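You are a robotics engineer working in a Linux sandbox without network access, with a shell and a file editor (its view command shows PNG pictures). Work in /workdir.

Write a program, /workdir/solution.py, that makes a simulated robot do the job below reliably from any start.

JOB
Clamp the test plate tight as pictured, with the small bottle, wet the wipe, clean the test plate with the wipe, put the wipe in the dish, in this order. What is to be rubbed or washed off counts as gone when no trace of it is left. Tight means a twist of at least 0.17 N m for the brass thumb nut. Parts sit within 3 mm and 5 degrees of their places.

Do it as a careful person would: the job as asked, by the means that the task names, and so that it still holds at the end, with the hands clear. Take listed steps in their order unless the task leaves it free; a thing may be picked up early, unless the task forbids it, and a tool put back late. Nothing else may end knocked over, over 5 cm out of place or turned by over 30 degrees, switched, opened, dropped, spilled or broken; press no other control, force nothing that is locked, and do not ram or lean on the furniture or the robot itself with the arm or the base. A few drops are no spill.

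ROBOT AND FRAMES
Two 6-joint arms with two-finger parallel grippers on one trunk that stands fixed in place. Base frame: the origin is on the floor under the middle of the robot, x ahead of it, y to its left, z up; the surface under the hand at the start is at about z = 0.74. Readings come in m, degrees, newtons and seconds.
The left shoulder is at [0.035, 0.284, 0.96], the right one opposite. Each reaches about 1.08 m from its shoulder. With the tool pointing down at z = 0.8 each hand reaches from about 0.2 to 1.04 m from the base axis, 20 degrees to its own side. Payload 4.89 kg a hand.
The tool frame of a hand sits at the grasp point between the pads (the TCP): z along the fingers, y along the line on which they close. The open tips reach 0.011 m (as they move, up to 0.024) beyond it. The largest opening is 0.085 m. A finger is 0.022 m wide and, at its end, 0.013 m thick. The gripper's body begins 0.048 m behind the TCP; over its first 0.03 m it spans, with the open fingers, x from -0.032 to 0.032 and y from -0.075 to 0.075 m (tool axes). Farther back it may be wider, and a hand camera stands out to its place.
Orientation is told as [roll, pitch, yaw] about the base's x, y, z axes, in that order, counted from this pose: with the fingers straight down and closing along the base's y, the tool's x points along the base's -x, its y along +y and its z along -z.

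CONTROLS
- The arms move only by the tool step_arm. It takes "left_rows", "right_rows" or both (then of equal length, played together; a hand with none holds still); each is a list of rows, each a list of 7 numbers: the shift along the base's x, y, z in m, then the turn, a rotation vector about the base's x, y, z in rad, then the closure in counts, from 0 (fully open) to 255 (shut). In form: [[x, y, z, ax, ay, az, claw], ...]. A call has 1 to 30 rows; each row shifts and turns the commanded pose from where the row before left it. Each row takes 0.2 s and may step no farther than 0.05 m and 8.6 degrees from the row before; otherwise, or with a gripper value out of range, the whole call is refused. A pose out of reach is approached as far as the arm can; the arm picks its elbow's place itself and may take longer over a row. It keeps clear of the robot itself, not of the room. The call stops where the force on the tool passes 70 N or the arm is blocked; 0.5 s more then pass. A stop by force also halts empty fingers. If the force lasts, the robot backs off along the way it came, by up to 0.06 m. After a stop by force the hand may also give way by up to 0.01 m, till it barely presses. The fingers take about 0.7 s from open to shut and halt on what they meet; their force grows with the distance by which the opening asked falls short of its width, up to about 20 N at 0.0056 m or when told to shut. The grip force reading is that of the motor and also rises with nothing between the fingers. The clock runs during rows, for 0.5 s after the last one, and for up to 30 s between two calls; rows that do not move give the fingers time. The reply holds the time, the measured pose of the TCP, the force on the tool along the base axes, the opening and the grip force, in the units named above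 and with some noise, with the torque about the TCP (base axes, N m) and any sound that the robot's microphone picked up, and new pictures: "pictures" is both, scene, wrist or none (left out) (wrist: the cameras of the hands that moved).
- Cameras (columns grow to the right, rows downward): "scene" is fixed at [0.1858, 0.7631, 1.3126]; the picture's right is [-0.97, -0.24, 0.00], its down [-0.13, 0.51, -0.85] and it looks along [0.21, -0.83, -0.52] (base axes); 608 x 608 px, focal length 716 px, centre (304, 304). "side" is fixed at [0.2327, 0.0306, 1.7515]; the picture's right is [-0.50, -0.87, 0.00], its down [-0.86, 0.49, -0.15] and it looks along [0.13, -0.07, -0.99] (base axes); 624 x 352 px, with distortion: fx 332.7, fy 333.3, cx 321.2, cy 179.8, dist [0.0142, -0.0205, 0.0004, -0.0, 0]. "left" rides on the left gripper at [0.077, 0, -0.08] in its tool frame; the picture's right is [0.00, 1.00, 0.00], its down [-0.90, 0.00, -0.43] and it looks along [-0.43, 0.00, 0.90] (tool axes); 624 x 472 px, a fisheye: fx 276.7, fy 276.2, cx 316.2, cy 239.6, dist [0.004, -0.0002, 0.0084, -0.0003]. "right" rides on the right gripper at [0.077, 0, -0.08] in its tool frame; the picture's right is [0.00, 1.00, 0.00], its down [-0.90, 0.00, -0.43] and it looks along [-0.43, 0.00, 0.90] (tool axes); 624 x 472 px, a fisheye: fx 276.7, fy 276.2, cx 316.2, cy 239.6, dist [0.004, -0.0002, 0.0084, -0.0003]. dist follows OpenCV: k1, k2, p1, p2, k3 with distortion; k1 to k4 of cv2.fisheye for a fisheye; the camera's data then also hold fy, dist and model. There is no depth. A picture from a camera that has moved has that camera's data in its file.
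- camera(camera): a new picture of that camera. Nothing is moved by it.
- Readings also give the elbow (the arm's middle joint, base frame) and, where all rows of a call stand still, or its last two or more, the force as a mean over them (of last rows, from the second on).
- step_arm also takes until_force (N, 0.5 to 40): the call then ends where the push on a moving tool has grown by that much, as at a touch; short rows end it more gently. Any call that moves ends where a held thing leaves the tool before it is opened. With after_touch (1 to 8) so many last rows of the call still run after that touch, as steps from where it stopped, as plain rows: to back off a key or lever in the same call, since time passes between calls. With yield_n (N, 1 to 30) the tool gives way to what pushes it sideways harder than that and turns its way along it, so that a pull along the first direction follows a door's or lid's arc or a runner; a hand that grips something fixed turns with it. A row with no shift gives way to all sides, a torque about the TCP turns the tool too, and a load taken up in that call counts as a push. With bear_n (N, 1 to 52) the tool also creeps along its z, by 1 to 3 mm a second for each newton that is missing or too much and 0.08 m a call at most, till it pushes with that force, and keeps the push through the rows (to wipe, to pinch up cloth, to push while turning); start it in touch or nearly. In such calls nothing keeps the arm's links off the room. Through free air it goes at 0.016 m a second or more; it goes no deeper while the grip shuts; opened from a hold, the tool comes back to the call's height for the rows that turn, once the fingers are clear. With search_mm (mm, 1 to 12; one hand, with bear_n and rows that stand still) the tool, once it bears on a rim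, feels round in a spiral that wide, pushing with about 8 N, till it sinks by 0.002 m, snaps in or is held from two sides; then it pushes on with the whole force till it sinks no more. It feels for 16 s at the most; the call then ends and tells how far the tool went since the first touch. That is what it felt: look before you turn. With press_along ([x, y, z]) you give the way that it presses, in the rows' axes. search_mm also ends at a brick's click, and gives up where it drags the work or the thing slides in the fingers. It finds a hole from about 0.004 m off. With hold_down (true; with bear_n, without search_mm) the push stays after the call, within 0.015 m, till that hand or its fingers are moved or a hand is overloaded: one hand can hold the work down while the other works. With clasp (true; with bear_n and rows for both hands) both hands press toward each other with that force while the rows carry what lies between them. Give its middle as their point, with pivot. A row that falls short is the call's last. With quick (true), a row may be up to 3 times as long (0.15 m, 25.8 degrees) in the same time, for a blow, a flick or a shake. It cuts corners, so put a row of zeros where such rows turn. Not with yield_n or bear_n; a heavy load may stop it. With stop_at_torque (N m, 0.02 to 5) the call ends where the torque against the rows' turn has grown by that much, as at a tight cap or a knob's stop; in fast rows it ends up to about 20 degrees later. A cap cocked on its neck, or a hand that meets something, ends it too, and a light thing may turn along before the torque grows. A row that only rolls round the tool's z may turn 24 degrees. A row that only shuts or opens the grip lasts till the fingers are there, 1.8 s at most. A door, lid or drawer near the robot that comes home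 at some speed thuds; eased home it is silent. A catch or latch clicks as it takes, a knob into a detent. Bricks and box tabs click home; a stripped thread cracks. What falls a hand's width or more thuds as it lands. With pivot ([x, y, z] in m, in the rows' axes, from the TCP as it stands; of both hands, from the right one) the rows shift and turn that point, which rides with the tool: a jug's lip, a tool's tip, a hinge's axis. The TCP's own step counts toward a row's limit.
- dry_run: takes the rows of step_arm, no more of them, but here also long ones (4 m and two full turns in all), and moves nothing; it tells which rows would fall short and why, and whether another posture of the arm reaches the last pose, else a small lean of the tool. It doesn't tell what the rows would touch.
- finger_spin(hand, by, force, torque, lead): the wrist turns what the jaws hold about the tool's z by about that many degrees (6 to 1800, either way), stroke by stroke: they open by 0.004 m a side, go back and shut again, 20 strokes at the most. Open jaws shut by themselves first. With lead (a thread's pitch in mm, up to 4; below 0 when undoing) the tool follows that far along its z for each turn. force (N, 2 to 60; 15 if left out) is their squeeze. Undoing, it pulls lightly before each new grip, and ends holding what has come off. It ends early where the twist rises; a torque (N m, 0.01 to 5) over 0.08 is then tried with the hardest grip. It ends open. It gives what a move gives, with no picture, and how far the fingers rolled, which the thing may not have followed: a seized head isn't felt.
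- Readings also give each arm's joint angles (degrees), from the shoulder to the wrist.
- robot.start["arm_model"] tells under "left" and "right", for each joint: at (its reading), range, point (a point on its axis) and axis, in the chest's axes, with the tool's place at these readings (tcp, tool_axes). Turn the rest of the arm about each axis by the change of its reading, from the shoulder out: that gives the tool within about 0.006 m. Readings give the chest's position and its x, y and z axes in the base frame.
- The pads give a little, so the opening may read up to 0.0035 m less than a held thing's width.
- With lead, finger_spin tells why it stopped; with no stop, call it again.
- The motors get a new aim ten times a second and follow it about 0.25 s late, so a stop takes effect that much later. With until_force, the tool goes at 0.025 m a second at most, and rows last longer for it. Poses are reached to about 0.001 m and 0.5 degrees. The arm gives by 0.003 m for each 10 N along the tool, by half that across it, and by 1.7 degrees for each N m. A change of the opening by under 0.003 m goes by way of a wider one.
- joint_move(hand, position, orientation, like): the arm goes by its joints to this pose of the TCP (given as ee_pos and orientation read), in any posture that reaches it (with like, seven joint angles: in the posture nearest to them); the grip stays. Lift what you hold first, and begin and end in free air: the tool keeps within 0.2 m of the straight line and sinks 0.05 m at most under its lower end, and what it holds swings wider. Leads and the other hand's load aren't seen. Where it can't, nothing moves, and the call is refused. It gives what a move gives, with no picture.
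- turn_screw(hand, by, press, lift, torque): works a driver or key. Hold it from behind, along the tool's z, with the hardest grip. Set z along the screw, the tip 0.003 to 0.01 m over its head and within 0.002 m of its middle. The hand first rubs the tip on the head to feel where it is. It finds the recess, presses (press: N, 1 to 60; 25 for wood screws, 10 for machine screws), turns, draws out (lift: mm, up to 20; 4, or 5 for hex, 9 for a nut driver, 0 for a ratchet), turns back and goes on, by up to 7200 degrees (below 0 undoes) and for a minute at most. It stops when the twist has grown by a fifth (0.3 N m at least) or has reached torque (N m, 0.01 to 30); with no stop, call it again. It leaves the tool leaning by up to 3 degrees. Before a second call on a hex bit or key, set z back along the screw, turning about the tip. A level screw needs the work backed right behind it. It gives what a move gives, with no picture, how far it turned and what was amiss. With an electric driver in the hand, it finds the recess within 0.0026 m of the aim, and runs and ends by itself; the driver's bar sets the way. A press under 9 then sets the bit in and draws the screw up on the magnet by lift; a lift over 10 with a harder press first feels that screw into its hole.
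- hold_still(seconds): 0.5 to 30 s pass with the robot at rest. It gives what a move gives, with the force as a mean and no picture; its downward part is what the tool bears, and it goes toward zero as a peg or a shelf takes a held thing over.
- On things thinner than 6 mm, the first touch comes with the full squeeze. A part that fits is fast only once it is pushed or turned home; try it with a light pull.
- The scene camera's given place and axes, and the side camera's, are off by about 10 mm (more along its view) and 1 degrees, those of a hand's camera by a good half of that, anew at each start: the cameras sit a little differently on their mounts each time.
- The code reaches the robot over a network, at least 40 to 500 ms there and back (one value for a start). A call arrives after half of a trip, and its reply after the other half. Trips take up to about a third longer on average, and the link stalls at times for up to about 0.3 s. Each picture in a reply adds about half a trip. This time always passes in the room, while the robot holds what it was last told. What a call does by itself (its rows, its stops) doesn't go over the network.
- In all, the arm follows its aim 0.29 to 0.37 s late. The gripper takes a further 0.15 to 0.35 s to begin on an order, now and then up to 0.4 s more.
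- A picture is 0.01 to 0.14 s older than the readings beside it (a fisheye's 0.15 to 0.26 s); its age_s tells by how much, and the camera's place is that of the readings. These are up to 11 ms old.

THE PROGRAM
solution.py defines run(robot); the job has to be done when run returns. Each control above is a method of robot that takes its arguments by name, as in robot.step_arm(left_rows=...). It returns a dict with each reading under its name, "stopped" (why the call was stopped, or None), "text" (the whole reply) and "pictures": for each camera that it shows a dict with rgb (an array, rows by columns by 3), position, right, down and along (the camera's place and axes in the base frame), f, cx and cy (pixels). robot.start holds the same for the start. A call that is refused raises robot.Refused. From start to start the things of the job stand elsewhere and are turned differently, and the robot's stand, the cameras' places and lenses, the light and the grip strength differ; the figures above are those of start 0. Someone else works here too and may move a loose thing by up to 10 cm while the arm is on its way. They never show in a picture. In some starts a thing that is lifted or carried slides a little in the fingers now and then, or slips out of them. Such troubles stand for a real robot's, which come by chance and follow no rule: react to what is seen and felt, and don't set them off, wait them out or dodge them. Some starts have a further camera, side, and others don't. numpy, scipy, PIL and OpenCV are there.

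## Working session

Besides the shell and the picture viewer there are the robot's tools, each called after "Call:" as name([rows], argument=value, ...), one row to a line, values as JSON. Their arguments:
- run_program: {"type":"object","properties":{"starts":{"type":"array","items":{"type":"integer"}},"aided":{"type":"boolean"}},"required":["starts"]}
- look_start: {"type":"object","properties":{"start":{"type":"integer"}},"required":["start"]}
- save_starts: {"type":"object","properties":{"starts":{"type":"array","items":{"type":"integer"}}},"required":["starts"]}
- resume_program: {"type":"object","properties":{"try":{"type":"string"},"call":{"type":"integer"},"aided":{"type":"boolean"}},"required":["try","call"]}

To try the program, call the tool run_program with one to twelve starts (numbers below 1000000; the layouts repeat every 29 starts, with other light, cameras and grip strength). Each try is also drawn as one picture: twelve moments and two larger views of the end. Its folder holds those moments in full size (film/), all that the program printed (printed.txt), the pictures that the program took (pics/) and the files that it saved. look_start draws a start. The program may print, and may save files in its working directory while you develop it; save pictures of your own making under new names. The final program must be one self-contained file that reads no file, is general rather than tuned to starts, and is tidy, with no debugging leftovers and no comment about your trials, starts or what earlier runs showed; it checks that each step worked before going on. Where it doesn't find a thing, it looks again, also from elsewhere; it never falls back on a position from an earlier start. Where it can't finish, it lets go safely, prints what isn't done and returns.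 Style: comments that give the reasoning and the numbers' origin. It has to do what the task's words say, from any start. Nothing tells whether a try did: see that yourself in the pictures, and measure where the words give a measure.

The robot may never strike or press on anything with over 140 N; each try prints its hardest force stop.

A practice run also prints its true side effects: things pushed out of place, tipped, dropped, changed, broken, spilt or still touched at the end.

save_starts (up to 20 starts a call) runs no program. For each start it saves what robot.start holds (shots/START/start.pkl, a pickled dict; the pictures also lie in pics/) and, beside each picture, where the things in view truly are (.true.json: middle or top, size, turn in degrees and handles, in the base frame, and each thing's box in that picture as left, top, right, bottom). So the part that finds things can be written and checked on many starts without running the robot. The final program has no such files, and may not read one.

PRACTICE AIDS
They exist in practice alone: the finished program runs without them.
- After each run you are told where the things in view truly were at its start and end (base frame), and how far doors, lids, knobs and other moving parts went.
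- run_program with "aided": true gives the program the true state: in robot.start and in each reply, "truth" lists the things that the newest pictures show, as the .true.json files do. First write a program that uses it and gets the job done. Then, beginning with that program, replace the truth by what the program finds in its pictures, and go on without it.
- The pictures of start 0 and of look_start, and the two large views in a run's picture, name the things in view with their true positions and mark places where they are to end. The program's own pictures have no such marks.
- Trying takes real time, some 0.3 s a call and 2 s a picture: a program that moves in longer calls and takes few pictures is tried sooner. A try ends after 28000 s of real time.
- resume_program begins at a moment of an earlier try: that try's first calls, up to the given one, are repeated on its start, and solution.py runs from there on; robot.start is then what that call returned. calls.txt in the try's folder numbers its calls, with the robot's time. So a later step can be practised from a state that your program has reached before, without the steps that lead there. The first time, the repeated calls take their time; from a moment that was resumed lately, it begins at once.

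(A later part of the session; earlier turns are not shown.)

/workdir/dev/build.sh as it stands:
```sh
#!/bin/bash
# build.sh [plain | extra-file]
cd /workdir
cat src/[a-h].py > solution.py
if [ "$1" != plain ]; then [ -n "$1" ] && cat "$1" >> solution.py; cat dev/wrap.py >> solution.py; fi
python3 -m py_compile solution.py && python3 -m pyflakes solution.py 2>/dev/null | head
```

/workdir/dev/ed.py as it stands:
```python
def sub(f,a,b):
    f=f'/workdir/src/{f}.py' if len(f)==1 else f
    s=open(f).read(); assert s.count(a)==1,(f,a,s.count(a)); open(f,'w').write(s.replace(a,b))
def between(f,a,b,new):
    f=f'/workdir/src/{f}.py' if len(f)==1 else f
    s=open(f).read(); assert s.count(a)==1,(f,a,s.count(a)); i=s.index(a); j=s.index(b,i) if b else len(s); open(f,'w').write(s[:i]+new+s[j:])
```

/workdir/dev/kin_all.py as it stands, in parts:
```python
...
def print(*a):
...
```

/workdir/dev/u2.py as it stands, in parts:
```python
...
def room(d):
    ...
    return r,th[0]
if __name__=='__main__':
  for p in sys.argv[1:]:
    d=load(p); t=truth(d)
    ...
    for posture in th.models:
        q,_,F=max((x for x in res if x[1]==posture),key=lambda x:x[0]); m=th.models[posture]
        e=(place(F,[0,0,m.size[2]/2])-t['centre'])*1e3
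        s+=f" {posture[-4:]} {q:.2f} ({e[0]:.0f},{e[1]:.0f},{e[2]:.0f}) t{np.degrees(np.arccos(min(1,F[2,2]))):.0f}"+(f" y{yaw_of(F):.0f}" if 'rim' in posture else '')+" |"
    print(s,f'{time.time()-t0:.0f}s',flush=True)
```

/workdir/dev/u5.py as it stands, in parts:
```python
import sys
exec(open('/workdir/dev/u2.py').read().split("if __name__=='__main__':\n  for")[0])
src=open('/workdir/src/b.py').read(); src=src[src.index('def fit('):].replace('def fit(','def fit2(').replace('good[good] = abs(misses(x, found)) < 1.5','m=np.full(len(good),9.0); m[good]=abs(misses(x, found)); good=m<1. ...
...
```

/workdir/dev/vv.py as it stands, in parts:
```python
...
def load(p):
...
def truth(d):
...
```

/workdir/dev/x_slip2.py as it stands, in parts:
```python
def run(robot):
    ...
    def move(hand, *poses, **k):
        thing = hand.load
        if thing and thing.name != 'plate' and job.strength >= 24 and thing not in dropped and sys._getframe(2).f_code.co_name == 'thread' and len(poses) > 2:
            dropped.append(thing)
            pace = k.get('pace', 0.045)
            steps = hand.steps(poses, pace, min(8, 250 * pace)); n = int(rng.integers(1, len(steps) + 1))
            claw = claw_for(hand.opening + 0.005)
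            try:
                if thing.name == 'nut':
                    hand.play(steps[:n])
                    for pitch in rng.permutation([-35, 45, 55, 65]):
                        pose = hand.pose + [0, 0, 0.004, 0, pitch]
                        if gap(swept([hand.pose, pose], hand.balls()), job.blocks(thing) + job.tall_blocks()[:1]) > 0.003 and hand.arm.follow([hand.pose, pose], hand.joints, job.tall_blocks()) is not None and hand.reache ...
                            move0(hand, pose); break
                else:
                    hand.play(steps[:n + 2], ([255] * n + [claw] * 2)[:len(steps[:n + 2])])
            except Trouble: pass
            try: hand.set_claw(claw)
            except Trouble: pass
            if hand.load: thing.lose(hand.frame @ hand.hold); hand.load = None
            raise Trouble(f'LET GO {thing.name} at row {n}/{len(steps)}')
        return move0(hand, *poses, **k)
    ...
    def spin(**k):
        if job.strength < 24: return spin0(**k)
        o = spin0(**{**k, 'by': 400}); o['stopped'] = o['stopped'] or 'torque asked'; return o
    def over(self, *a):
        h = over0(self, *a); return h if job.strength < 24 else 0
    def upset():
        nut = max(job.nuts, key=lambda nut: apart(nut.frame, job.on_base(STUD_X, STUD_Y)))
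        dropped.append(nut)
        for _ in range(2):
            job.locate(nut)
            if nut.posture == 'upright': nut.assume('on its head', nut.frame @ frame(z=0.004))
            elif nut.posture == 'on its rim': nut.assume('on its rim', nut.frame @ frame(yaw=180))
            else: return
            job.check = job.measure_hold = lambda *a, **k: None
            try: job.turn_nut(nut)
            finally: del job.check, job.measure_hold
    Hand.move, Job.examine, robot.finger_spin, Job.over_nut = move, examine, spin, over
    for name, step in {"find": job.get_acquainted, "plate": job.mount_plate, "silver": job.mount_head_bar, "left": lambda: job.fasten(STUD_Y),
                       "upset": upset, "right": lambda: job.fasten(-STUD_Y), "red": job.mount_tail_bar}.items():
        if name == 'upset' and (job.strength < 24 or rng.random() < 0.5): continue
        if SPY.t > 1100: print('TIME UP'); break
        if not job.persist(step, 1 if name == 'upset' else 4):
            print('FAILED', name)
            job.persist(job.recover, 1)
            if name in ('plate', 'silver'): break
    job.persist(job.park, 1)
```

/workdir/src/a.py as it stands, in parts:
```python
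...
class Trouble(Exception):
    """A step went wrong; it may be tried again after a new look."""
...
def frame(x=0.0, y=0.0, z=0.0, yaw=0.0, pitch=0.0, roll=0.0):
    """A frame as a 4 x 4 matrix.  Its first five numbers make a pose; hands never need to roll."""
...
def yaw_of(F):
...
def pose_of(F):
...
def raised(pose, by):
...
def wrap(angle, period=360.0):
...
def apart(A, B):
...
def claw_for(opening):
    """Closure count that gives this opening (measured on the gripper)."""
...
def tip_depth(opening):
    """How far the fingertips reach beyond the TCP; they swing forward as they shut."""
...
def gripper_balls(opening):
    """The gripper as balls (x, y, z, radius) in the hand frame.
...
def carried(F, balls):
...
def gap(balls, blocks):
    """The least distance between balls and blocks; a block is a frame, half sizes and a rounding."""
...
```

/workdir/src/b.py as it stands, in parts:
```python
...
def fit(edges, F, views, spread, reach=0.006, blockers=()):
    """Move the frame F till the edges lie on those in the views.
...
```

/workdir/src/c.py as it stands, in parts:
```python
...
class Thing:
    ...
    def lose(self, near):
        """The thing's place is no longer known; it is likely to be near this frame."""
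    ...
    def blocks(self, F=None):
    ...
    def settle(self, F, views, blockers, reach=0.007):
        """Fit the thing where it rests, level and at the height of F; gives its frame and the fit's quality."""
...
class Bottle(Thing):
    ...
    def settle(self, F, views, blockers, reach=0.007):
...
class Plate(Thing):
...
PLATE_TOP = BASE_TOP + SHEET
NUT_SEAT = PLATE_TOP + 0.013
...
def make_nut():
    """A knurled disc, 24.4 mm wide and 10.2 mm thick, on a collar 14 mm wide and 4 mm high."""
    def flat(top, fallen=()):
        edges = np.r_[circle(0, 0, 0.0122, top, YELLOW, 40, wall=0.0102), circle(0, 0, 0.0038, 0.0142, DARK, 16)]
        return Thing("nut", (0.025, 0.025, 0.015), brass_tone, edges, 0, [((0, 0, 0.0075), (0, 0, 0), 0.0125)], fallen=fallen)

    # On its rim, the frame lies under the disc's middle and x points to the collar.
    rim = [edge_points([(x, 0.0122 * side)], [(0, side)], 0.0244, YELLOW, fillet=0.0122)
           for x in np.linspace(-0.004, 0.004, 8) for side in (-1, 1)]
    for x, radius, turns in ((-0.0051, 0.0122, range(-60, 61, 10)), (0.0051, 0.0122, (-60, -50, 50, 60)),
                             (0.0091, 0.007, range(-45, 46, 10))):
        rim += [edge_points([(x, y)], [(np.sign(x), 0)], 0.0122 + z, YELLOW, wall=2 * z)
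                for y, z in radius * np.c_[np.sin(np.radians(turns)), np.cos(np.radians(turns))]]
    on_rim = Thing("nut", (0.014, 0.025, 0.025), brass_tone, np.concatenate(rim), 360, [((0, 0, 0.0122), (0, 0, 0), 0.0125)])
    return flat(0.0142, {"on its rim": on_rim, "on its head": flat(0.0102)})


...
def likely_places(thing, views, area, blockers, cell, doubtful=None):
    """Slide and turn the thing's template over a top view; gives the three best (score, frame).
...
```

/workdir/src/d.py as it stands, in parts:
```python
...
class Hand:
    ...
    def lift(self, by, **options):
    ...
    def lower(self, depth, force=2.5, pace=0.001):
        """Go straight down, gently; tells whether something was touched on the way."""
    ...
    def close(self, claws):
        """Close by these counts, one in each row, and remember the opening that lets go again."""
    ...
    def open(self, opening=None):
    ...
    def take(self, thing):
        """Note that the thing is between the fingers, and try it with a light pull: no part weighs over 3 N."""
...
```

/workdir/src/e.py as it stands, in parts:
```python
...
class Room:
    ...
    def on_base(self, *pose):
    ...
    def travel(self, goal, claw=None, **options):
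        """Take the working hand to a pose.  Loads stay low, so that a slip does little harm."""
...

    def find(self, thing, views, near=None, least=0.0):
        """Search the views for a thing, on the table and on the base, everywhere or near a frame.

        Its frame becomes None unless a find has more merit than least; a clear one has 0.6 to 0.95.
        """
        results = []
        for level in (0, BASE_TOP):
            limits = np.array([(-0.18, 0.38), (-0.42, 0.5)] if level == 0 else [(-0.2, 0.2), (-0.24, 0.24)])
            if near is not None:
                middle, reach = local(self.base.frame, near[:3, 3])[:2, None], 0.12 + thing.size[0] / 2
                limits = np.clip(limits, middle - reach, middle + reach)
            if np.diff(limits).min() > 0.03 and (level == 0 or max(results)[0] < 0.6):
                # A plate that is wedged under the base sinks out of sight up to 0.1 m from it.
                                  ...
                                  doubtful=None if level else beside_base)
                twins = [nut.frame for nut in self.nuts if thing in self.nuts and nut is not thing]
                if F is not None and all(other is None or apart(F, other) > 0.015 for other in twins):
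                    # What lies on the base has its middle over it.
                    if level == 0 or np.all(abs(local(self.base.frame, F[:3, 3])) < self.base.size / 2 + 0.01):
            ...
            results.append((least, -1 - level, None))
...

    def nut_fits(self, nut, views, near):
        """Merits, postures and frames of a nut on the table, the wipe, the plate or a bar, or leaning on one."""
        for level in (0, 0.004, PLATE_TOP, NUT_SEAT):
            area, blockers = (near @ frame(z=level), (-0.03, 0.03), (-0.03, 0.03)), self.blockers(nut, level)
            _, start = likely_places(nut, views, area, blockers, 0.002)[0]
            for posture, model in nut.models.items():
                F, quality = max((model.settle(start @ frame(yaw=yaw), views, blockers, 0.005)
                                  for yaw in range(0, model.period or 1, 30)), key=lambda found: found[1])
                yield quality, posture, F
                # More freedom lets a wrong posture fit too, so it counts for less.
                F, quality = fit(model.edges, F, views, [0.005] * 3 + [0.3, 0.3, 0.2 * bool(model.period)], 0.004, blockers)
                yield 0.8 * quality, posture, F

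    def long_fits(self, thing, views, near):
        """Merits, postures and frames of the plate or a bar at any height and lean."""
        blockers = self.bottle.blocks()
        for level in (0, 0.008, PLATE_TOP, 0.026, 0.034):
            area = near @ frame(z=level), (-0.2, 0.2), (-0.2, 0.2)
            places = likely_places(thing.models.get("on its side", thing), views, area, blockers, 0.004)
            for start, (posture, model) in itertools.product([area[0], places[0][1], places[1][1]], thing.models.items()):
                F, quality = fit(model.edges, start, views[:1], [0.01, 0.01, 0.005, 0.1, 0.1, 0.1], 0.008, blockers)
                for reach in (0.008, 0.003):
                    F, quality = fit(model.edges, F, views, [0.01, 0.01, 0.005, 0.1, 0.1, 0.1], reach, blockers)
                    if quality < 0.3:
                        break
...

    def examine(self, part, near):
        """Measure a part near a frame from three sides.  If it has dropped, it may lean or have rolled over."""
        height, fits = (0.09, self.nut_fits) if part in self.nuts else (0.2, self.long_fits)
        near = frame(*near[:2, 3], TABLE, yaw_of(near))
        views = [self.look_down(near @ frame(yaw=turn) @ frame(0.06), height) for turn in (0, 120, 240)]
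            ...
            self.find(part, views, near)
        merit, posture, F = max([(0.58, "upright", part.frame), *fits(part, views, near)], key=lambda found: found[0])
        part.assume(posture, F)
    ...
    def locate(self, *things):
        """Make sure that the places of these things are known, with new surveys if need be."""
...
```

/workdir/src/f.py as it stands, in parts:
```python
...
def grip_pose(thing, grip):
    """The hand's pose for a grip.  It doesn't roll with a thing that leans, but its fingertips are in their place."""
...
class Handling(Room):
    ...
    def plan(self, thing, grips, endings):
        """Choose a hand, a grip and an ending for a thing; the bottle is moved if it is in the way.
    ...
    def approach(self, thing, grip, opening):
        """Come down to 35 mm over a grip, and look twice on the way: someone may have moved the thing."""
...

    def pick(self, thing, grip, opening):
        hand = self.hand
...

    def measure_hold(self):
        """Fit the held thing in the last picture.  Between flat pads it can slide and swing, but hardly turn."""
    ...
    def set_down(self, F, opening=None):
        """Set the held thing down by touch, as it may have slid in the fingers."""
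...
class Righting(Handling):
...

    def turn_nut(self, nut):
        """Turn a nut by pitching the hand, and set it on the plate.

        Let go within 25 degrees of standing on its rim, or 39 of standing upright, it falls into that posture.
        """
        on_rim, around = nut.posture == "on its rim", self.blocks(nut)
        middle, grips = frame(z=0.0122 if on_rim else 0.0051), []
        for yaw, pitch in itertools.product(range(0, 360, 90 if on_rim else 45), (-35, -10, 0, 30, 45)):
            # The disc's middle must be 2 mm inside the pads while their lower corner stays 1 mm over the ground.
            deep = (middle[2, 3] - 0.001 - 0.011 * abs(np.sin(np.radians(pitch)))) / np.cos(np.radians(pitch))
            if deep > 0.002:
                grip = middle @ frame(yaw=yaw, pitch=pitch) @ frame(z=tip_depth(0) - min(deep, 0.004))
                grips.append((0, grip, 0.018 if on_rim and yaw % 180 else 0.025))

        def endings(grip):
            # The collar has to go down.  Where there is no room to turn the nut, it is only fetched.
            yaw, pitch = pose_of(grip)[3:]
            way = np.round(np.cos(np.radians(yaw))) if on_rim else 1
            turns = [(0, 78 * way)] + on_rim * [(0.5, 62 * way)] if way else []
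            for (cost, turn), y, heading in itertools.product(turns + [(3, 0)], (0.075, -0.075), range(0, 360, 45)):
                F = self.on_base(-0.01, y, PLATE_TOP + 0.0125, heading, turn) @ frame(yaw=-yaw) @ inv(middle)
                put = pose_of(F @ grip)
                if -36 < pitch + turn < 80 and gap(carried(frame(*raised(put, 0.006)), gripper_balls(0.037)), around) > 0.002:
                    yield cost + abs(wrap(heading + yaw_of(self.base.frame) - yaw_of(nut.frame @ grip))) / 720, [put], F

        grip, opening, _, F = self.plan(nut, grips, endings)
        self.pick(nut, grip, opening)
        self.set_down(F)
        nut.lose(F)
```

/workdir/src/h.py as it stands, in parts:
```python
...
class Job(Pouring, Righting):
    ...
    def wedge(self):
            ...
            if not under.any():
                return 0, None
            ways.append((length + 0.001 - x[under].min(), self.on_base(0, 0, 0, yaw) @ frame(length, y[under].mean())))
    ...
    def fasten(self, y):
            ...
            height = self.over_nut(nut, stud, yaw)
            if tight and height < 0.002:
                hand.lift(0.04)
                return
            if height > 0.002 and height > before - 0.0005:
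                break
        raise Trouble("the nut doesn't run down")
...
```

```bash
cd /workdir; dev/build.sh; timeout 500 python3 dev/u2.py runs/063_start104/views_{150,227,256,335}.pkl runs/063_start27/views_{134,149}.pkl runs/063_start1/views_{196,207,256,295}.pkl; python3 dev/vv.py runs/063_start104/views_227.pkl runs/063_start27/views_134.pkl | cut -c1-300
```

```text
063_start104/views_150.pkl  nut    tilt  42 | ight 0.70 (-1,1,2) t41 |  rim 0.61 (0,0,2) t0 y174 | head 0.51 (1,-0,2) t29 | 3s
063_start104/views_227.pkl  nut    tilt  66 | ight 0.26 (-3,1,-4) t0 |  rim 0.56 (1,1,1) t0 y178 | head 0.36 (-2,1,3) t20 | 2s
063_start104/views_256.pkl  nut    tilt  66 | ight 0.38 (-1,1,-1) t19 |  rim 0.42 (-1,0,1) t10 y-2 | head 0.25 (-2,1,1) t19 | 2s
063_start104/views_335.pkl  nut    tilt  66 | ight 0.43 (-1,0,-1) t16 |  rim 0.44 (-3,1,1) t0 y157 | head 0.29 (2,1,-4) t0 | 2s
063_start27/views_134.pkl   nut    tilt  42 | ight 0.53 (3,-1,1) t0 |  rim 0.65 (1,-1,2) t0 y180 | head 0.42 (0,-1,1) t0 | 3s
063_start27/views_149.pkl   nut    tilt  42 | ight 0.66 (2,-1,1) t0 |  rim 0.52 (2,1,2) t0 y68 | head 0.58 (1,-1,1) t0 | 3s
063_start1/views_196.pkl    nut    tilt   0 | ight 0.00 (91,-429,-35) t0 |  rim 0.00 (91,-429,-30) t0 y0 | head 0.00 (91,-429,-35) t0 | 0s
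063_start1/views_207.pkl    nut    tilt   0 | ight 0.00 (-239,-430,-35) t0 |  rim 0.00 (-239,-430,-30) t0 y0 | head 0.00 (-239,-430,-35) t0 | 0s
063_start1/views_256.pkl    nut    tilt   0 | ight 0.00 (-238,221,-35) t0 |  rim 0.00 (-238,221,-30) t0 y0 | head 0.00 (-238,221,-35) t0 | 1s
063_start1/views_295.pkl    nut    tilt   0 | ight 0.03 (-144,-190,-31) t0 |  rim 0.00 (-144,-186,-30) t0 y-0 | head 0.05 (-144,-190,-31) t0 | 1s
runs/063_start104/views_227.pkl nut {'name': 'brass thumb nut', 'centre': [0.421, -0.068, 0.781], 'size': [0.025, 0.025, 0.015], 'yaw': 93.0, 'tilt': 66, 'foot_top_z': [0.764, 0.798]}
runs/063_start27/views_134.pkl nut {'name': 'brass thumb nut', 'centre': [0.852, -0.024, 0.75], 'size': [0.025, 0.025, 0.015], 'yaw': -3.0, 'tilt': 42, 'foot_top_z': [0.734, 0.767]}
```

View /workdir/pics/m.png

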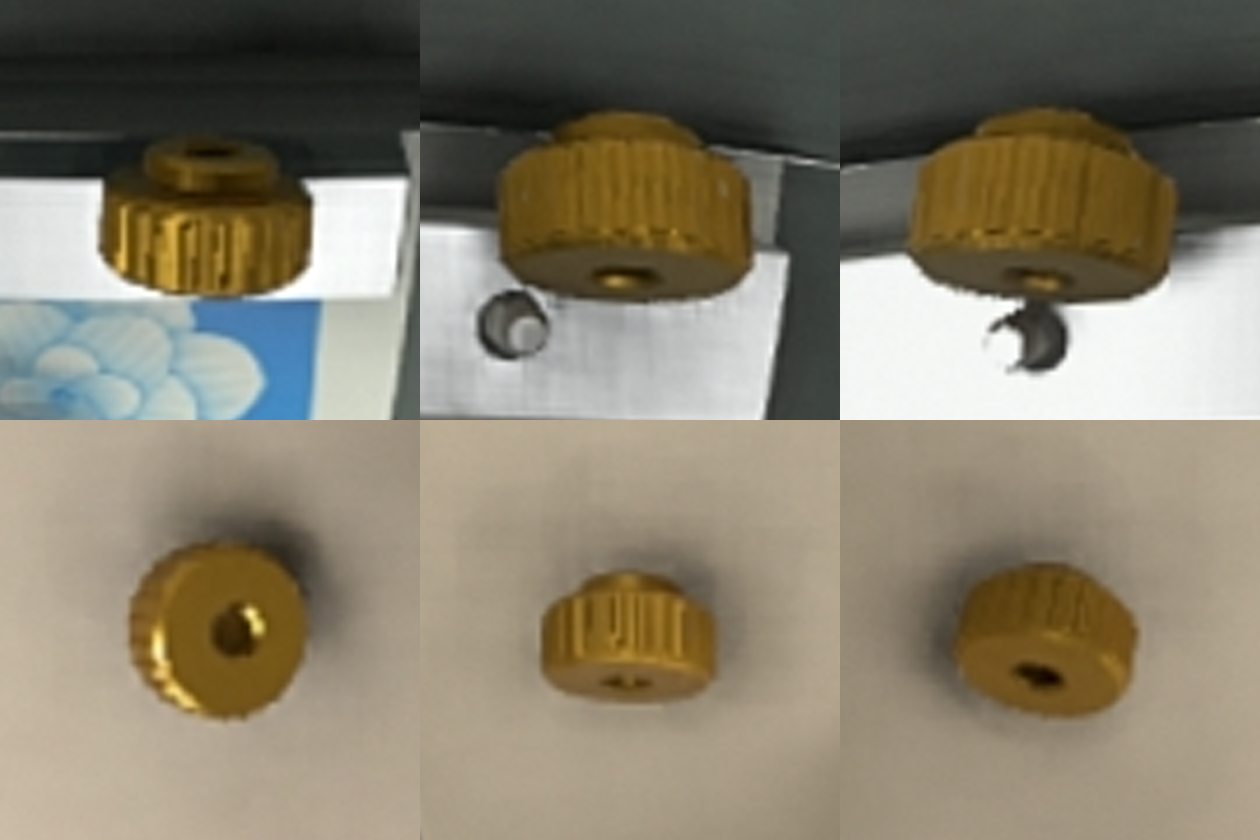

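```bash
cd /workdir; cp -r src src_063; cat > /tmp/e1.py <<'EOF'
exec(open('/workdir/dev/ed.py').read())
sub('c','''    return flat(0.0142, {"on its rim": on_rim, "on its head": flat(0.0102)})''',
 '''    return flat(0.0142, {"on its rim": on_rim, "on its head": flat(0.0102), "aslant": flat(0.0142)})''')
between('e','    def nut_fits(','    def long_fits(','''    def nut_fits(self, nut, views, near):
        """Merits, postures and frames of a nut on the table, the wipe, the plate or a bar, or leaning on one."""
        for level in (0, 0.004, PLATE_TOP, NUT_SEAT):
            area, blockers = (near @ frame(z=level), (-0.03, 0.03), (-0.03, 0.03)), self.blockers(nut, level)
            _, start = likely_places(nut, views, area, blockers, 0.002)[0]
            if self.nut_at(start):
                continue
            for posture, model in nut.models.items():
                if posture == "aslant":
                    # Resting on the edges of both its collar and its disc, it leans by 42 degrees.
                    fits = [fit(model.edges, start @ frame(z=0.0115, yaw=yaw, pitch=42) @ frame(z=-0.0091), views,
                                [0.004] * 3 + [0.2, 0.02], 0.005, blockers) for yaw in range(0, 360, 30)]
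                else:
                    fits = [model.settle(start @ frame(yaw=yaw), views, blockers, 0.005)
                            for yaw in range(0, model.period or 1, 30)]
                F, quality = max(fits, key=lambda found: found[1])
                yield quality, posture, F
                # More freedom lets a wrong posture fit too, so it counts for less.
                F, quality = fit(model.edges, F, views, [0.005] * 3 + [0.3, 0.3, 0.2 * bool(model.period)], 0.004, blockers)
                if posture in ("upright", "aslant"):
                    posture = "upright" if F[2, 2] > 0.95 else "aslant"
                yield 0.8 * quality, posture, F

''')
sub('e','''                twins = [nut.frame for nut in self.nuts if thing in self.nuts and nut is not thing]
                if F is not None and all(other is None or apart(F, other) > 0.015 for other in twins):
''','''                if F is not None and not (thing in self.nuts and self.nut_at(F, thing)):
''')
sub('e','''    def find(self, thing, views, near=None, least=0.0):''','''    def nut_at(self, F, other_than=None):
        """Whether a nut is known to be at this frame; the two look alike."""
        return any(nut is not other_than and nut.frame is not None and apart(F, nut.frame) < 0.015 for nut in self.nuts)

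    def find(self, thing, views, near=None, least=0.0):''')
sub('e','''        height, fits = (0.09, self.nut_fits) if part in self.nuts else (0.2, self.long_fits)
''','''        # Nothing else has the colour of brass, whereas long edges are common.
        height, fits, least = (0.09, self.nut_fits, 0.3) if part in self.nuts else (0.2, self.long_fits, 0.58)
''')
sub('e','max([(0.58, "upright", part.frame)','max([(least, "upright", part.frame)')
between('f','    def pick(self','    def measure_hold(','''    def grasp(self, thing, grip):
        """From over a grip, go down by touch, shut the fingers and lift the thing a little."""
        hand, pose = self.hand, grip_pose(thing, grip)
        hand.move(raised(pose, 0.026))
        if hand.lower(0.026, force=4, pace=0.003) and hand.pose[2] > pose[2] + 0.0015:
            thing.lose(thing.frame)
            raise Trouble(f"the fingers met something beside the {thing.name}")
        hand.close([255])
        if (thing in (self.head_bar, self.tail_bar) and abs(hand.opening - thing.size[1]) > 0.0018
                or thing in self.nuts and hand.opening < 0.008):
            thing.lose(thing.frame)
            raise Trouble(f"the {thing.name} doesn't lie as it seemed")
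        self.strength = max(self.strength, hand.grip)
        thing.frame = frame(*pose) @ inv(grip)  # the pads have squared it up
        hand.take(thing)
        hand.lift(0.022, pace=0.01, look=True)

    def pick(self, thing, grip, opening):
        self.approach(thing, grip, opening)
        self.grasp(thing, grip)
        self.measure_hold()

''')
s=open('/workdir/src/f.py').read()
s=s[:s.index('    def turn_nut(')]+'''    def turn_nut(self, nut):
        """Turn a nut's collar downward by pitching the hand, and set it on the plate.

        Let go within 25 degrees of standing on its rim, or 35 of standing upright, it falls into that posture.
        """
        # The disc's middle with z away from the collar, and a level frame there with x toward the collar.
        disc = nut.frame @ {"on its rim": frame(z=0.0122, pitch=-90), "on its head": frame(z=0.0051, pitch=180),
                            "aslant": frame(z=0.0091)}[nut.posture]
        middle = inv(nut.frame) @ frame(*disc[:3, 3], np.degrees(np.arctan2(-disc[1, 2], -disc[0, 2])))
        tilt, height = np.degrees(np.arccos(np.clip(disc[2, 2], -1, 1))), max(0.0051, 0.0122 * np.hypot(*disc[:2, 2]))
        on_head, around, grips = nut.posture == "on its head", self.blocks(nut), []
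        for yaw, pitch in itertools.product(range(0, 360, 45 if on_head else 90), (-35, -10, 0, 30, 45)):
            # The disc's middle must be 2 mm inside the pads while their lower corner stays 1 mm over the ground.
            deep = (height - 0.001 - 0.011 * abs(np.sin(np.radians(pitch)))) / np.cos(np.radians(pitch))
            if deep > 0.002:
                grips.append((0, middle @ frame(yaw=yaw, pitch=pitch) @ frame(z=tip_depth(0) - min(deep, 0.004)), 0.025))

        def endings(grip):
            # Where there is no room to turn the nut, it is only fetched.
            yaw, pitch = pose_of(inv(middle) @ grip)[3:]
            way = np.round(np.cos(np.radians(yaw)))
            turns = [(0, 78)] if on_head else [(0, way * (tilt - 12)), (0.5, way * (tilt - 26))] * bool(way)
            for (cost, turn), y, heading in itertools.product(turns + [(3, 0)], (0.075, -0.075), range(0, 360, 45)):
                F = self.on_base(-0.01, y, PLATE_TOP + 0.0125, heading, turn) @ frame(yaw=-yaw) @ inv(middle)
                leg = [pose_of(F @ grip @ frame(z=back)) for back in (0, 0.05)]
                if -36 < pitch + turn < 80 and gap(carried(frame(*raised(leg[0], 0.006)), gripper_balls(0.037)), around) > 0.002:
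                    yield cost + abs(wrap(leg[0][3] - yaw_of(nut.frame @ grip))) / 720, leg, F

        # It has just been examined, and the fingers would hide the few edges that it shows.
        grip, opening, _, F = self.plan(nut, grips, endings)
        self.travel(raised(grip_pose(nut, grip), 0.05), claw=claw_for(opening))
        self.grasp(nut, grip)
        self.set_down(F)
        nut.lose(F)
'''
open('/workdir/src/f.py','w').write(s)
sub('h','''            if tight and height < 0.002:
                hand.lift(0.04)
                return
            if height > 0.002 and height > before - 0.0005:
''','''            # It has 7.4 mm to run down, and the camera tells its height to about 2 mm.
            if tight and height < 0.003:
                hand.lift(0.04)
                return
            if height > max(0.003, before - 0.0005):
''')
EOF
python3 /tmp/e1.py; dev/build.sh; sed -i "s/ s+=f\" {posture\[-4:\]}/ s+=f\" {posture[-4:]}/" dev/u2.py; sed -i 's/q,_,F=max((x for x in res if x\[1\]==posture),key=lambda x:x\[0\])/q,_,F=max((x for x in res+[(0,posture,np.eye(4))] if x[1]==posture),key=lambda x:x[0])/' dev/u2.py; ls runs/06[1-3]*/views* | wc -l;  L=$(python3 - <<'EOF'
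import glob,pickle
for p in sorted(glob.glob('runs/06[1-3]*/views*.pkl')):
    d=pickle.load(open(p,'rb'))
    if d['name']=='nut': print(p)
EOF
); echo $L | wc -w; echo $L | tr ' ' '\n' | awk 'NR%2' > /tmp/l1; echo $L | tr ' ' '\n' | awk 'NR%2==0' > /tmp/l2; (timeout 550 python3 dev/u2.py $(cat /tmp/l1) > /tmp/o1 2>&1 &  timeout 550 python3 dev/u2.py $(cat /tmp/l2) > /tmp/o2 2>&1; wait); cat /tmp/o1 /tmp/o2 | sort | sed -E 's/\([-0-9]{3,},[-0-9]+,[-0-9]+\)/(..)/g; s/start//; s/views_//; s/.pkl//; s/ +/ /g' | cut -c1-170
```

```text
114
64
062_38/274 nut tilt 90 | ight 0.17 (3,0,-5) t0 | rim 0.86 (2,-0,0) t0 y179 | head 0.34 (4,-0,2) t3 | lant 0.71 (..) t42 | 6s
062_38/295 nut tilt 0 | ight 0.94 (0,0,0) t0 | rim 0.59 (0,-3,5) t0 y-90 | head 0.62 (1,-0,5) t7 | lant 0.69 (0,1,1) t42 | 4s
063_1/122 nut tilt 0 | ight 0.75 (-0,-0,0) t0 | rim 0.49 (3,-1,5) t0 y-4 | head 0.51 (0,-0,5) t7 | lant 0.57 (-1,0,1) t42 | 4s
063_1/196 nut tilt 0 | ight 0.00 (91,-429,-35) t0 | rim 0.00 (91,-429,-30) t0 y0 | head 0.00 (91,-429,-35) t0 | lant 0.00 (90,-429,-32) t42 | 1s
063_1/207 nut tilt 0 | ight 0.00 (..) t0 | rim 0.00 (..) t0 y0 | head 0.00 (..) t0 | lant 0.00 (..) t42 | 1s
063_1/213 nut tilt 0 | ight 0.05 (..) t0 | rim 0.00 (..) t0 y0 | head 0.12 (..) t0 | lant 0.00 (..) t42 | 1s
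063_1/229 nut tilt 0 | ight 0.00 (..) t0 | rim 0.00 (..) t0 y0 | head 0.00 (..) t0 | lant 0.00 (..) t42 | 1s
063_1/256 nut tilt 0 | ight 0.00 (..) t0 | rim 0.00 (..) t0 y0 | head 0.00 (..) t0 | lant 0.00 (..) t42 | 1s
063_1/262 nut tilt 0 | ight 0.00 (..) t0 | rim 0.00 (..) t0 y0 | head 0.00 (..) t0 | lant 0.00 (..) t42 | 1s
063_1/278 nut tilt 0 | ight 0.00 (..) t0 | rim 0.00 (..) t0 y-0 | head 0.00 (..) t0 | lant 0.08 (..) t42 | 1s
063_1/289 nut tilt 0 | ight 0.13 (-2,15,-18) t0 | rim 0.09 (-1,14,-13) t0 y90 | head 0.13 (-5,14,-24) t10 | lant 0.13 (..) t42 | 1s
063_1/295 nut tilt 0 | ight 0.03 (..) t0 | rim 0.00 (..) t0 y-0 | head 0.05 (..) t0 | lant 0.11 (..) t48 | 1s
063_1/313 nut tilt 0 | ight 0.00 (..) t0 | rim 0.00 (..) t0 y-0 | head 0.00 (..) t0 | lant 0.09 (..) t42 | 1s
063_1/325 nut tilt 0 | ight 0.00 (..) t0 | rim 0.00 (..) t0 y0 | head 0.00 (..) t0 | lant 0.00 (..) t42 | 1s
063_104/150 nut tilt 42 | ight 0.46 (1,1,1) t0 | rim 0.61 (0,0,2) t0 y174 | head 0.51 (1,-0,2) t29 | lant 0.86 (-0,1,1) t42 | 8s
063_104/182 nut tilt 0 | ight 0.98 (-0,0,0) t0 | rim 0.56 (-0,3,5) t0 y92 | head 0.84 (-0,1,4) t0 | lant 0.74 (0,0,2) t42 | 5s
063_104/227 nut tilt 66 | ight 0.26 (-3,1,-4) t0 | rim 0.56 (1,1,1) t0 y178 | head 0.36 (-2,1,3) t20 | lant 0.46 (-3,-1,-1) t42 | 4s
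063_104/234 nut tilt 0 | ight 0.00 (..) t0 | rim 0.00 (..) t0 y0 | head 0.00 (..) t0 | lant 0.00 (..) t42 | 1s
063_104/240 nut tilt 0 | ight 0.11 (..) t0 | rim 0.33 (..) t0 y-88 | head 0.20 (..) t0 | lant 0.66 (..) t42 | 2s
063_104/256 nut tilt 66 | ight 0.21 (-2,0,-4) t0 | rim 0.42 (-1,0,1) t10 y-2 | head 0.25 (-2,1,1) t19 | lant 0.64 (-0,1,0) t67 | 4s
063_104/262 nut tilt 0 | ight 0.00 (..) t0 | rim 0.00 (..) t0 y0 | head 0.00 (..) t0 | lant 0.10 (..) t42 | 0s
063_104/335 nut tilt 66 | ight 0.43 (-1,0,-1) t16 | rim 0.44 (-3,1,1) t0 y157 | head 0.29 (2,1,-4) t0 | lant 0.55 (0,0,-1) t52 | 4s
063_104/343 nut tilt 0 | ight 0.11 (..) t0 | rim 0.12 (-5,19,-13) t0 y-90 | head 0.20 (-7,18,-15) t30 | lant 0.52 (..) t42 | 2s
063_14/122 nut tilt 90 | ight 0.42 (4,-3,-2) t0 | rim 0.82 (2,-1,-1) t0 y141 | head 0.40 (3,-3,-2) t0 | lant 0.55 (4,-3,3) t45 | 6s
063_14/143 nut tilt 90 | ight 0.38 (3,-2,-6) t0 | rim 0.80 (1,-1,-1) t0 y139 | head 0.37 (3,-2,-2) t0 | lant 0.51 (0,-1,-1) t45 | 7s
063_14/163 nut tilt 90 | ight 0.41 (4,-3,-2) t0 | rim 0.80 (2,-2,-1) t0 y138 | head 0.32 (4,-3,4) t7 | lant 0.52 (3,-3,-1) t52 | 7s
063_19/119 nut tilt 90 | ight 0.44 (-5,0,-2) t0 | rim 0.96 (-2,0,-1) t0 y1 | head 0.44 (-5,0,-2) t0 | lant 0.49 (-4,-1,-2) t43 | 6s
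063_19/132 nut tilt 0 | ight 0.00 (..) t0 | rim 0.00 (..) t0 y-0 | head 0.00 (..) t0 | lant 0.00 (..) t0 | 0s
063_19/143 nut tilt 0 | ight 0.00 (..) t0 | rim 0.00 (..) t0 y-0 | head 0.00 (..) t0 | lant 0.00 (..) t0 | 0s
063_2/159 nut tilt 180 | ight 0.77 (0,0,0) t0 | rim 0.57 (0,1,7) t16 y75 | head 0.86 (-0,-0,0) t0 | lant 0.80 (-1,-1,-1) t42 | 5s
063_2/202 nut tilt 0 | ight 0.00 (..) t0 | rim 0.00 (..) t0 y-0 | head 0.00 (..) t0 | lant 0.00 (..) t0 | 0s
063_2/214 nut tilt 0 | ight 0.00 (..) t0 | rim 0.00 (..) t0 y-0 | head 0.00 (..) t0 | lant 0.00 (..) t0 | 0s
063_2/228 nut tilt 0 | ight 0.00 (..) t0 | rim 0.00 (..) t0 y-0 | head 0.00 (..) t0 | lant 0.00 (..) t0 | 0s
063_2/240 nut tilt 0 | ight 0.00 (..) t0 | rim 0.00 (..) t0 y-0 | head 0.00 (..) t0 | lant 0.00 (..) t0 | 0s
063_2/253 nut tilt 0 | ight 0.00 (..) t0 | rim 0.00 (..) t0 y-0 | head 0.00 (..) t0 | lant 0.00 (..) t0 | 0s
063_2/265 nut tilt 0 | ight 0.00 (..) t0 | rim 0.00 (..) t0 y-0 | head 0.00 (..) t0 | lant 0.00 (..) t0 | 0s
063_27/134 nut tilt 42 | ight 0.53 (3,-1,1) t0 | rim 0.65 (1,-1,2) t0 y180 | head 0.42 (0,-1,1) t0 | lant 0.87 (1,-0,1) t42 | 6s
063_27/149 nut tilt 42 | ight 0.66 (2,-1,1) t0 | rim 0.52 (2,1,2) t0 y68 | head 0.58 (1,-1,1) t0 | lant 0.94 (1,-0,1) t42 | 7s
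063_27/169 nut tilt 0 | ight 0.00 (..) t0 | rim 0.00 (..) t0 y-0 | head 0.00 (..) t0 | lant 0.00 (..) t0 | 0s
063_27/181 nut tilt 90 | ight 0.48 (3,-4,-2) t0 | rim 0.82 (1,-2,-1) t0 y133 | head 0.43 (2,-3,2) t15 | lant 0.58 (1,-2,1) t50 | 7s
063_27/201 nut tilt 0 | ight 0.00 (..) t0 | rim 0.00 (..) t0 y-0 | head 0.00 (..) t0 | lant 0.00 (..) t0 | 0s
063_27/212 nut tilt 90 | ight 0.51 (2,-3,-2) t0 | rim 0.70 (1,-2,1) t3 y134 | head 0.42 (2,-3,2) t10 | lant 0.49 (1,-3,-1) t51 | 7s
063_27/233 nut tilt 0 | ight 0.00 (..) t0 | rim 0.00 (..) t0 y-0 | head 0.00 (..) t0 | lant 0.00 (..) t0 | 0s
063_27/245 nut tilt 90 | ight 0.45 (2,-3,-5) t0 | rim 0.63 (2,-2,0) t0 y131 | head 0.45 (2,-1,1) t22 | lant 0.54 (1,-2,-1) t49 | 6s
063_36/125 nut tilt 180 | ight 0.66 (1,-0,-2) t4 | rim 0.52 (1,0,5) t0 y49 | head 0.95 (1,-1,0) t0 | lant 0.70 (-0,-1,-2) t42 | 7s
063_36/150 nut tilt 90 | ight 0.34 (-3,0,-5) t0 | rim 0.86 (-2,-1,0) t0 y-5 | head 0.45 (-3,-0,1) t29 | lant 0.58 (-2,-0,-2) t44 | 4s
063_36/163 nut tilt 90 | ight 0.37 (-4,-1,-1) t6 | rim 0.73 (-2,-1,0) t0 y-4 | head 0.36 (-4,-0,2) t7 | lant 0.53 (-2,-2,-3) t49 | 4s
063_36/177 nut tilt 90 | ight 0.23 (-2,-1,-5) t0 | rim 0.72 (-2,-1,1) t1 y-4 | head 0.33 (-3,-1,3) t13 | lant 0.45 (-2,-1,1) t45 | 5s
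063_36/189 nut tilt 90 | ight 0.22 (-1,-0,-5) t0 | rim 0.72 (-2,-1,2) t3 y-4 | head 0.37 (-1,0,-1) t34 | lant 0.50 (-1,-1,-0) t45 | 4s
063_36/211 nut tilt 90 | ight 0.32 (-5,-0,2) t16 | rim 0.76 (-2,0,0) t0 y-7 | head 0.40 (-1,1,-5) t0 | lant 0.46 (-2,1,0) t51 | 5s
063_36/226 nut tilt 90 | ight 0.34 (-2,-1,-5) t0 | rim 0.82 (-2,-0,0) t0 y-5 | head 0.33 (-1,1,8) t0 | lant 0.63 (-2,-1,-1) t41 | 3s
063_36/239 nut tilt 90 | ight 0.30 (-4,-0,-0) t14 | rim 0.80 (-2,0,0) t0 y-6 | head 0.25 (0,-1,-4) t35 | lant 0.41 (-2,-1,1) t45 | 4s
063_6/144 nut tilt 90 | ight 0.41 (0,4,-5) t0 | rim 0.66 (0,2,0) t0 y88 | head 0.46 (..) t0 | lant 0.51 (-0,4,-2) t45 | 6s
063_6/166 nut tilt 0 | ight 0.94 (0,-0,0) t0 | rim 0.49 (-1,-3,5) t0 y-119 | head 0.62 (0,-0,5) t5 | lant 0.69 (1,0,2) t42 | 5s
063_8/127 nut tilt 90 | ight 0.42 (3,3,-2) t10 | rim 0.93 (1,1,-1) t0 y-125 | head 0.43 (2,1,2) t21 | lant 0.55 (1,2,0) t46 | 7s
063_8/140 nut tilt 90 | ight 0.44 (3,3,-2) t0 | rim 0.86 (2,1,-1) t0 y-126 | head 0.40 (2,1,2) t19 | lant 0.54 (3,2,-1) t43 | 8s
063_8/161 nut tilt 0 | ight 0.98 (1,-0,0) t0 | rim 0.51 (3,0,5) t0 y8 | head 0.66 (1,-0,5) t2 | lant 0.64 (-0,-1,1) t42 | 5s
063_8/204 nut tilt 90 | ight 0.31 (-0,1,-5) t0 | rim 0.71 (2,-0,0) t0 y180 | head 0.29 (3,-2,8) t0 | lant 0.43 (1,0,-0) t53 | 5s
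063_8/219 nut tilt 90 | ight 0.20 (1,3,8) t11 | rim 0.63 (2,-1,0) t0 y180 | head 0.33 (4,1,3) t9 | lant 0.42 (1,-2,-3) t50 | 3s
063_8/233 nut tilt 90 | ight 0.30 (1,-1,-5) t0 | rim 0.69 (2,-0,1) t2 y179 | head 0.28 (2,1,8) t0 | lant 0.50 (2,0,-1) t41 | 3s
063_8/256 nut tilt 90 | ight 0.31 (2,1,-1) t18 | rim 0.69 (2,1,0) t0 y3 | head 0.37 (4,1,3) t9 | lant 0.48 (3,1,1) t44 | 4s
063_98/292 nut tilt 0 | ight 0.00 (..) t0 | rim 0.00 (..) t0 y-0 | head 0.00 (..) t0 | lant 0.00 (..) t0 | 0s
063_98/305 nut tilt 90 | ight 0.38 (4,1,-2) t0 | rim 0.95 (2,1,-1) t0 y-153 | head 0.35 (4,1,3) t5 | lant 0.50 (2,1,-1) t48 | 8s
063_98/330 nut tilt 90 | ight 0.44 (4,1,-1) t0 | rim 0.85 (1,0,0) t0 y-148 | head 0.38 (4,1,4) t6 | lant 0.52 (2,1,-0) t47 | 6s
```

```bash
cd /workdir; cat > /tmp/e2.py <<'EOF'
exec(open('/workdir/dev/ed.py').read())
sub('e','apart(F, nut.frame) < 0.015 for nut','apart(F, nut.frame) < 0.022 for nut')
EOF
python3 /tmp/e2.py; dev/build.sh; sed -i 's/({e\[0\]:.0f},{e\[1\]:.0f},{e\[2\]:.0f})/({e[0]:.0f};{e[1]:.0f};{e[2]:.0f})/' dev/u2.py; python3 dev/u2.py runs/063_start104/views_{240,343}.pkl runs/063_start1/views_{213,289}.pkl runs/062_start38/views_274.pkl runs/063_start6/views_144.pkl
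```

```text
063_start104/views_240.pkl  nut    tilt   0 | ight 0.11 (-44;-5;-31) t0 |  rim 0.33 (-36;-6;-30) t0 y-88 | head 0.20 (-41;-7;-31) t0 | lant 0.66 (-46;-7;-35) t42 | 2s
063_start104/views_343.pkl  nut    tilt   0 | ight 0.11 (-33;-19;-31) t0 |  rim 0.12 (-5;19;-13) t0 y-90 | head 0.20 (-7;18;-15) t30 | lant 0.52 (-33;-18;-31) t42 | 2s
063_start1/views_213.pkl    nut    tilt   0 | ight 0.05 (-22;-31;-31) t0 |  rim 0.00 (-24;-30;-30) t0 y0 | head 0.12 (-22;-31;-31) t0 | lant 0.00 (-25;-30;-32) t42 | 2s
063_start1/views_289.pkl    nut    tilt   0 | ight 0.00 (-24;-27;-35) t0 |  rim 0.00 (-24;-27;-30) t0 y-0 | head 0.00 (-24;-27;-35) t0 | lant 0.13 (-27;-25;-21) t42 | 1s
062_start38/views_274.pkl   nut    tilt  90 | ight 0.17 (3;0;-5) t0 |  rim 0.86 (2;-0;0) t0 y179 | head 0.34 (4;-0;2) t3 | lant 0.71 (-36;-33;-20) t42 | 5s
063_start6/views_144.pkl    nut    tilt  90 | ight 0.41 (0;4;-5) t0 |  rim 0.66 (0;2;0) t0 y88 | head 0.46 (-29;-31;-18) t0 | lant 0.51 (-0;4;-2) t45 | 5s
```

```bash
cd /workdir; cat > dev/u3.py <<'EOF'
exec(open('/workdir/dev/u2.py').read().split("if __name__=='__main__':\n  for")[0])
for p in sys.argv[1:]:
    d=load(p); t=truth(d)
    if len(d['views'])!=3 or not t: continue
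    r,th=room(d); s=''
    for level in (0, 0.004, PLATE_TOP, NUT_SEAT):
        sc,F=likely_places(th,d['views'],(d['near']@frame(z=level),(-.03,.03),(-.03,.03)),r.blockers(th,level),0.002)[0]
        s+=f" {sc:5.2f}{'T' if r.nut_at(F) else ' '}({np.hypot(*(F[:2,3]-t['centre'][:2]))*1e3:3.0f})"
    print(p[5:].replace('start','').replace('views_',''),t.get('tilt',0),round(t['centre'][2]-.74,3),s)
EOF
python3 dev/u3.py $(cat /tmp/l1 /tmp/l2 | sort) | sed 's/.pkl//'
```

```text
062_38/274 90 0.029   0.00 ( 49)  0.00 ( 49)  0.57 (  2)  0.47 (  2)
062_38/295 0 0.024   0.00 ( 34)  0.00 ( 34)  0.92 (  2)  0.75 (  3)
063_1/122 0 0.024   0.00 ( 42)  0.00 ( 42)  0.70 (  1)  0.55 (  4)
063_1/196 0 0.042  -0.35 (438) -0.35 (438) -0.35 (438) -0.35 (454)
063_1/207 0 0.042  -0.35 (492) -0.35 (492) -0.35 (492) -0.35 (492)
063_1/213 0 0.042   0.00 ( 39)  0.00 ( 39)  0.20T( 18)  0.28T(  6)
063_1/229 0 0.042   0.00 ( 39)  0.00 ( 39)  0.22T( 20)  0.28T(  5)
063_1/256 0 0.042  -0.35 (325) -0.35 (325) -0.35 (325) -0.35 (325)
063_1/262 0 0.042  -0.35 (346) -0.35 (346) -0.35 (346) -0.35 (346)
063_1/278 0 0.042   0.00 ( 42)  0.00 ( 42)  0.21T( 11)  0.28T(  4)
063_1/289 0 0.042   0.00 ( 36)  0.00 ( 36)  0.20T( 19)  0.28T(  5)
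063_1/295 0 0.042   0.22 (235)  0.22 (235) -0.35 (304) -0.35 (304)
063_1/313 0 0.042   0.00 ( 42)  0.00 ( 42)  0.21T( 11)  0.28T(  4)
063_1/325 0 0.042   0.00 ( 34)  0.00 ( 34)  0.23 ( 25)  0.26T(  8)
063_104/150 42 0.01   0.89 (  0)  0.93 (  0)  0.68 (  3)  0.29 (  8)
063_104/182 0 0.007   0.89 (  1)  0.87 (  1)  0.71 (  1)  0.48 (  1)
063_104/227 66 0.041   0.00 ( 45)  0.00 ( 45)  0.48 (  6)  0.68 (  2)
063_104/234 0 0.042   0.00 ( 42)  0.00 ( 42)  0.21T(  9)  0.28T(  4)
063_104/240 0 0.042   0.00 ( 46)  0.00 ( 46)  0.25 ( 23)  0.23T(  4)
063_104/256 66 0.041   0.00 ( 43)  0.00 ( 43)  0.47 (  1)  0.85 (  1)
063_104/262 0 0.042   0.00 ( 38)  0.00 ( 38)  0.21T( 13)  0.28T(  5)
063_104/335 66 0.041   0.00 ( 41)  0.00 ( 41)  0.43 (  5)  0.89 (  2)
063_104/343 0 0.042   0.00 ( 37)  0.00 ( 37)  0.25 ( 23)  0.27T(  5)
063_14/122 90 0.013   0.63 (  2)  0.61 (  2)  0.55 (  5)  0.44 (  8)
063_14/143 90 0.013   0.66 (  1)  0.64 (  3)  0.59 (  5)  0.46 (  7)
063_14/163 90 0.013   0.70 (  1)  0.66 (  1)  0.59 (  5)  0.43 (  8)
063_19/119 90 0.013   0.70 (  2)  0.67 (  2)  0.63 (  2)  0.48 (  4)
063_19/132 0 0.007   0.26T(  6)  0.29T(  6)  0.77T(  4)  0.45T(  8)
063_19/143 0 0.007   0.30T(  5)  0.32T(  5)  0.80T(  1)  0.61T(  1)
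063_2/159 180 0.007   0.78 (  1)  0.73 (  1)  0.47 (  4)  0.15 ( 13)
063_2/202 0 0.007   0.27T(  3)  0.31T(  4)  0.74T(  1)  0.53T(  4)
063_2/214 0 0.007   0.28T(  5)  0.31T(  5)  0.66T(  2)  0.42T( 10)
063_2/228 0 0.007   0.27T(  6)  0.29T(  6)  0.78T(  1)  0.49T(  1)
063_2/240 0 0.007   0.28T(  5)  0.30T(  5)  0.57T(  2)  0.28T( 14)
063_2/253 0 0.007   0.31T(  6)  0.34T(  6)  0.74T(  6)  0.48T( 10)
063_2/265 0 0.007   0.32T(  4)  0.35T(  4)  0.73T(  3)  0.33T(  5)
063_27/134 42 0.01   0.92 (  2)  0.91 (  1)  0.47 (  6)  0.38 ( 21)
063_27/149 42 0.01   0.95 (  2)  0.92 (  2)  0.81 (  3)  0.54 (  5)
063_27/169 0 0.007   0.30T(  5)  0.32T(  5)  0.55T(  7)  0.36T( 11)
063_27/181 90 0.013   0.78 (  1)  0.71 (  2)  0.64 (  4)  0.30 (  5)
063_27/201 0 0.007   0.33T(  5)  0.36T(  5)  0.76T(  0)  0.47T(  0)
063_27/212 90 0.013   0.76 (  3)  0.75 (  2)  0.55 (  4)  0.15 (  8)
063_27/233 0 0.007   0.28T(  5)  0.31T(  4)  0.75T(  2)  0.52T(  5)
063_27/245 90 0.012   0.77 (  2)  0.72 (  2)  0.63 (  4)  0.29 (  6)
063_36/125 180 0.007   0.93 (  2)  0.91 (  2)  0.68 (  1)  0.42 (  5)
063_36/150 90 0.029   0.00 ( 43)  0.00 ( 43)  0.61 (  2)  0.52 (  3)
063_36/163 90 0.029   0.00 ( 43)  0.00 ( 43)  0.55 (  3)  0.46 (  1)
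063_36/177 90 0.029   0.00 ( 43)  0.00 ( 43)  0.53 (  1)  0.49 (  3)
063_36/189 90 0.029   0.00 ( 43)  0.00 ( 43)  0.57 (  1)  0.51 (  3)
063_36/211 90 0.029   0.00 ( 42)  0.00 ( 42)  0.61 (  2)  0.46 (  3)
063_36/226 90 0.029   0.00 ( 44)  0.00 ( 44)  0.71 (  2)  0.57 (  1)
063_36/239 90 0.029   0.00 ( 43)  0.00 ( 43)  0.53 (  1)  0.45 (  2)
063_6/144 90 0.029   0.00 ( 41)  0.00 ( 41)  0.62 (  4)  0.52 (  3)
063_6/166 0 0.024   0.00 ( 39)  0.00 ( 39)  0.89 (  1)  0.77 (  1)
063_8/127 90 0.013   0.81 (  1)  0.75 (  1)  0.70 (  5)  0.32 (  5)
063_8/140 90 0.013   0.75 (  3)  0.74 (  3)  0.64 (  4)  0.35 (  3)
063_8/161 0 0.024   0.00 ( 44)  0.00 ( 44)  0.90 (  1)  0.75 (  1)
063_8/204 90 0.029   0.00 ( 41)  0.00 ( 41)  0.61 (  1)  0.55 (  3)
063_8/219 90 0.029   0.00 ( 43)  0.00 ( 43)  0.46 (  2)  0.34 (  4)
063_8/233 90 0.029   0.00 ( 43)  0.00 ( 43)  0.77 (  2)  0.61 (  2)
063_8/256 90 0.029   0.00 ( 43)  0.00 ( 43)  0.53 (  2)  0.43 (  4)
063_98/292 0 0.007   0.29T(  6)  0.32T(  6)  0.74T(  0)  0.52T(  2)
063_98/305 90 0.013   0.64 (  2)  0.63 (  2)  0.51 (  2)  0.33 (  2)
063_98/330 90 0.012   0.68 (  0)  0.64 (  2)  0.58 (  4)  0.43 (  3)
```

```bash
cd /workdir; cat > /tmp/e3.py <<'EOF'
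exec(open('/workdir/dev/ed.py').read())
sub('e','''            _, start = likely_places(nut, views, area, blockers, 0.002)[0]
            if self.nut_at(start):
''','''            score, start = likely_places(nut, views, area, blockers, 0.002)[0]
            if score < 0.35 or self.nut_at(start):
''')
s=open('/workdir/dev/x_slip2.py').read()
s=s.replace("thing.name != 'plate' and job.strength >= 24","thing.name == 'nut'")
s=s.replace("        if job.strength < 24: return spin0(**k)\n","").replace("return h if job.strength < 24 else 0","return 0")
s=s.replace("spin0(**{**k, 'by': 400})","spin0(**{**k, 'by': 200})")
s=s.replace("""        nut = max(job.nuts, key""","""        job.locate(*job.nuts)
        nut = max(job.nuts, key""")
s=s.replace("""            job.check = job.measure_hold = lambda *a, **k: None
            try: job.turn_nut(nut)
            finally: del job.check, job.measure_hold
""","""            job.turn_nut(nut)
""")
s=s.replace(""", "red": job.mount_tail_bar}""","}").replace("(job.strength < 24 or rng.random() < 0.5)","rng.random() < 0.6")
open('/workdir/dev/x_slip3.py','w').write(s)
EOF
python3 /tmp/e3.py; dev/build.sh dev/x_slip3.py
```

```text
(no output)
```

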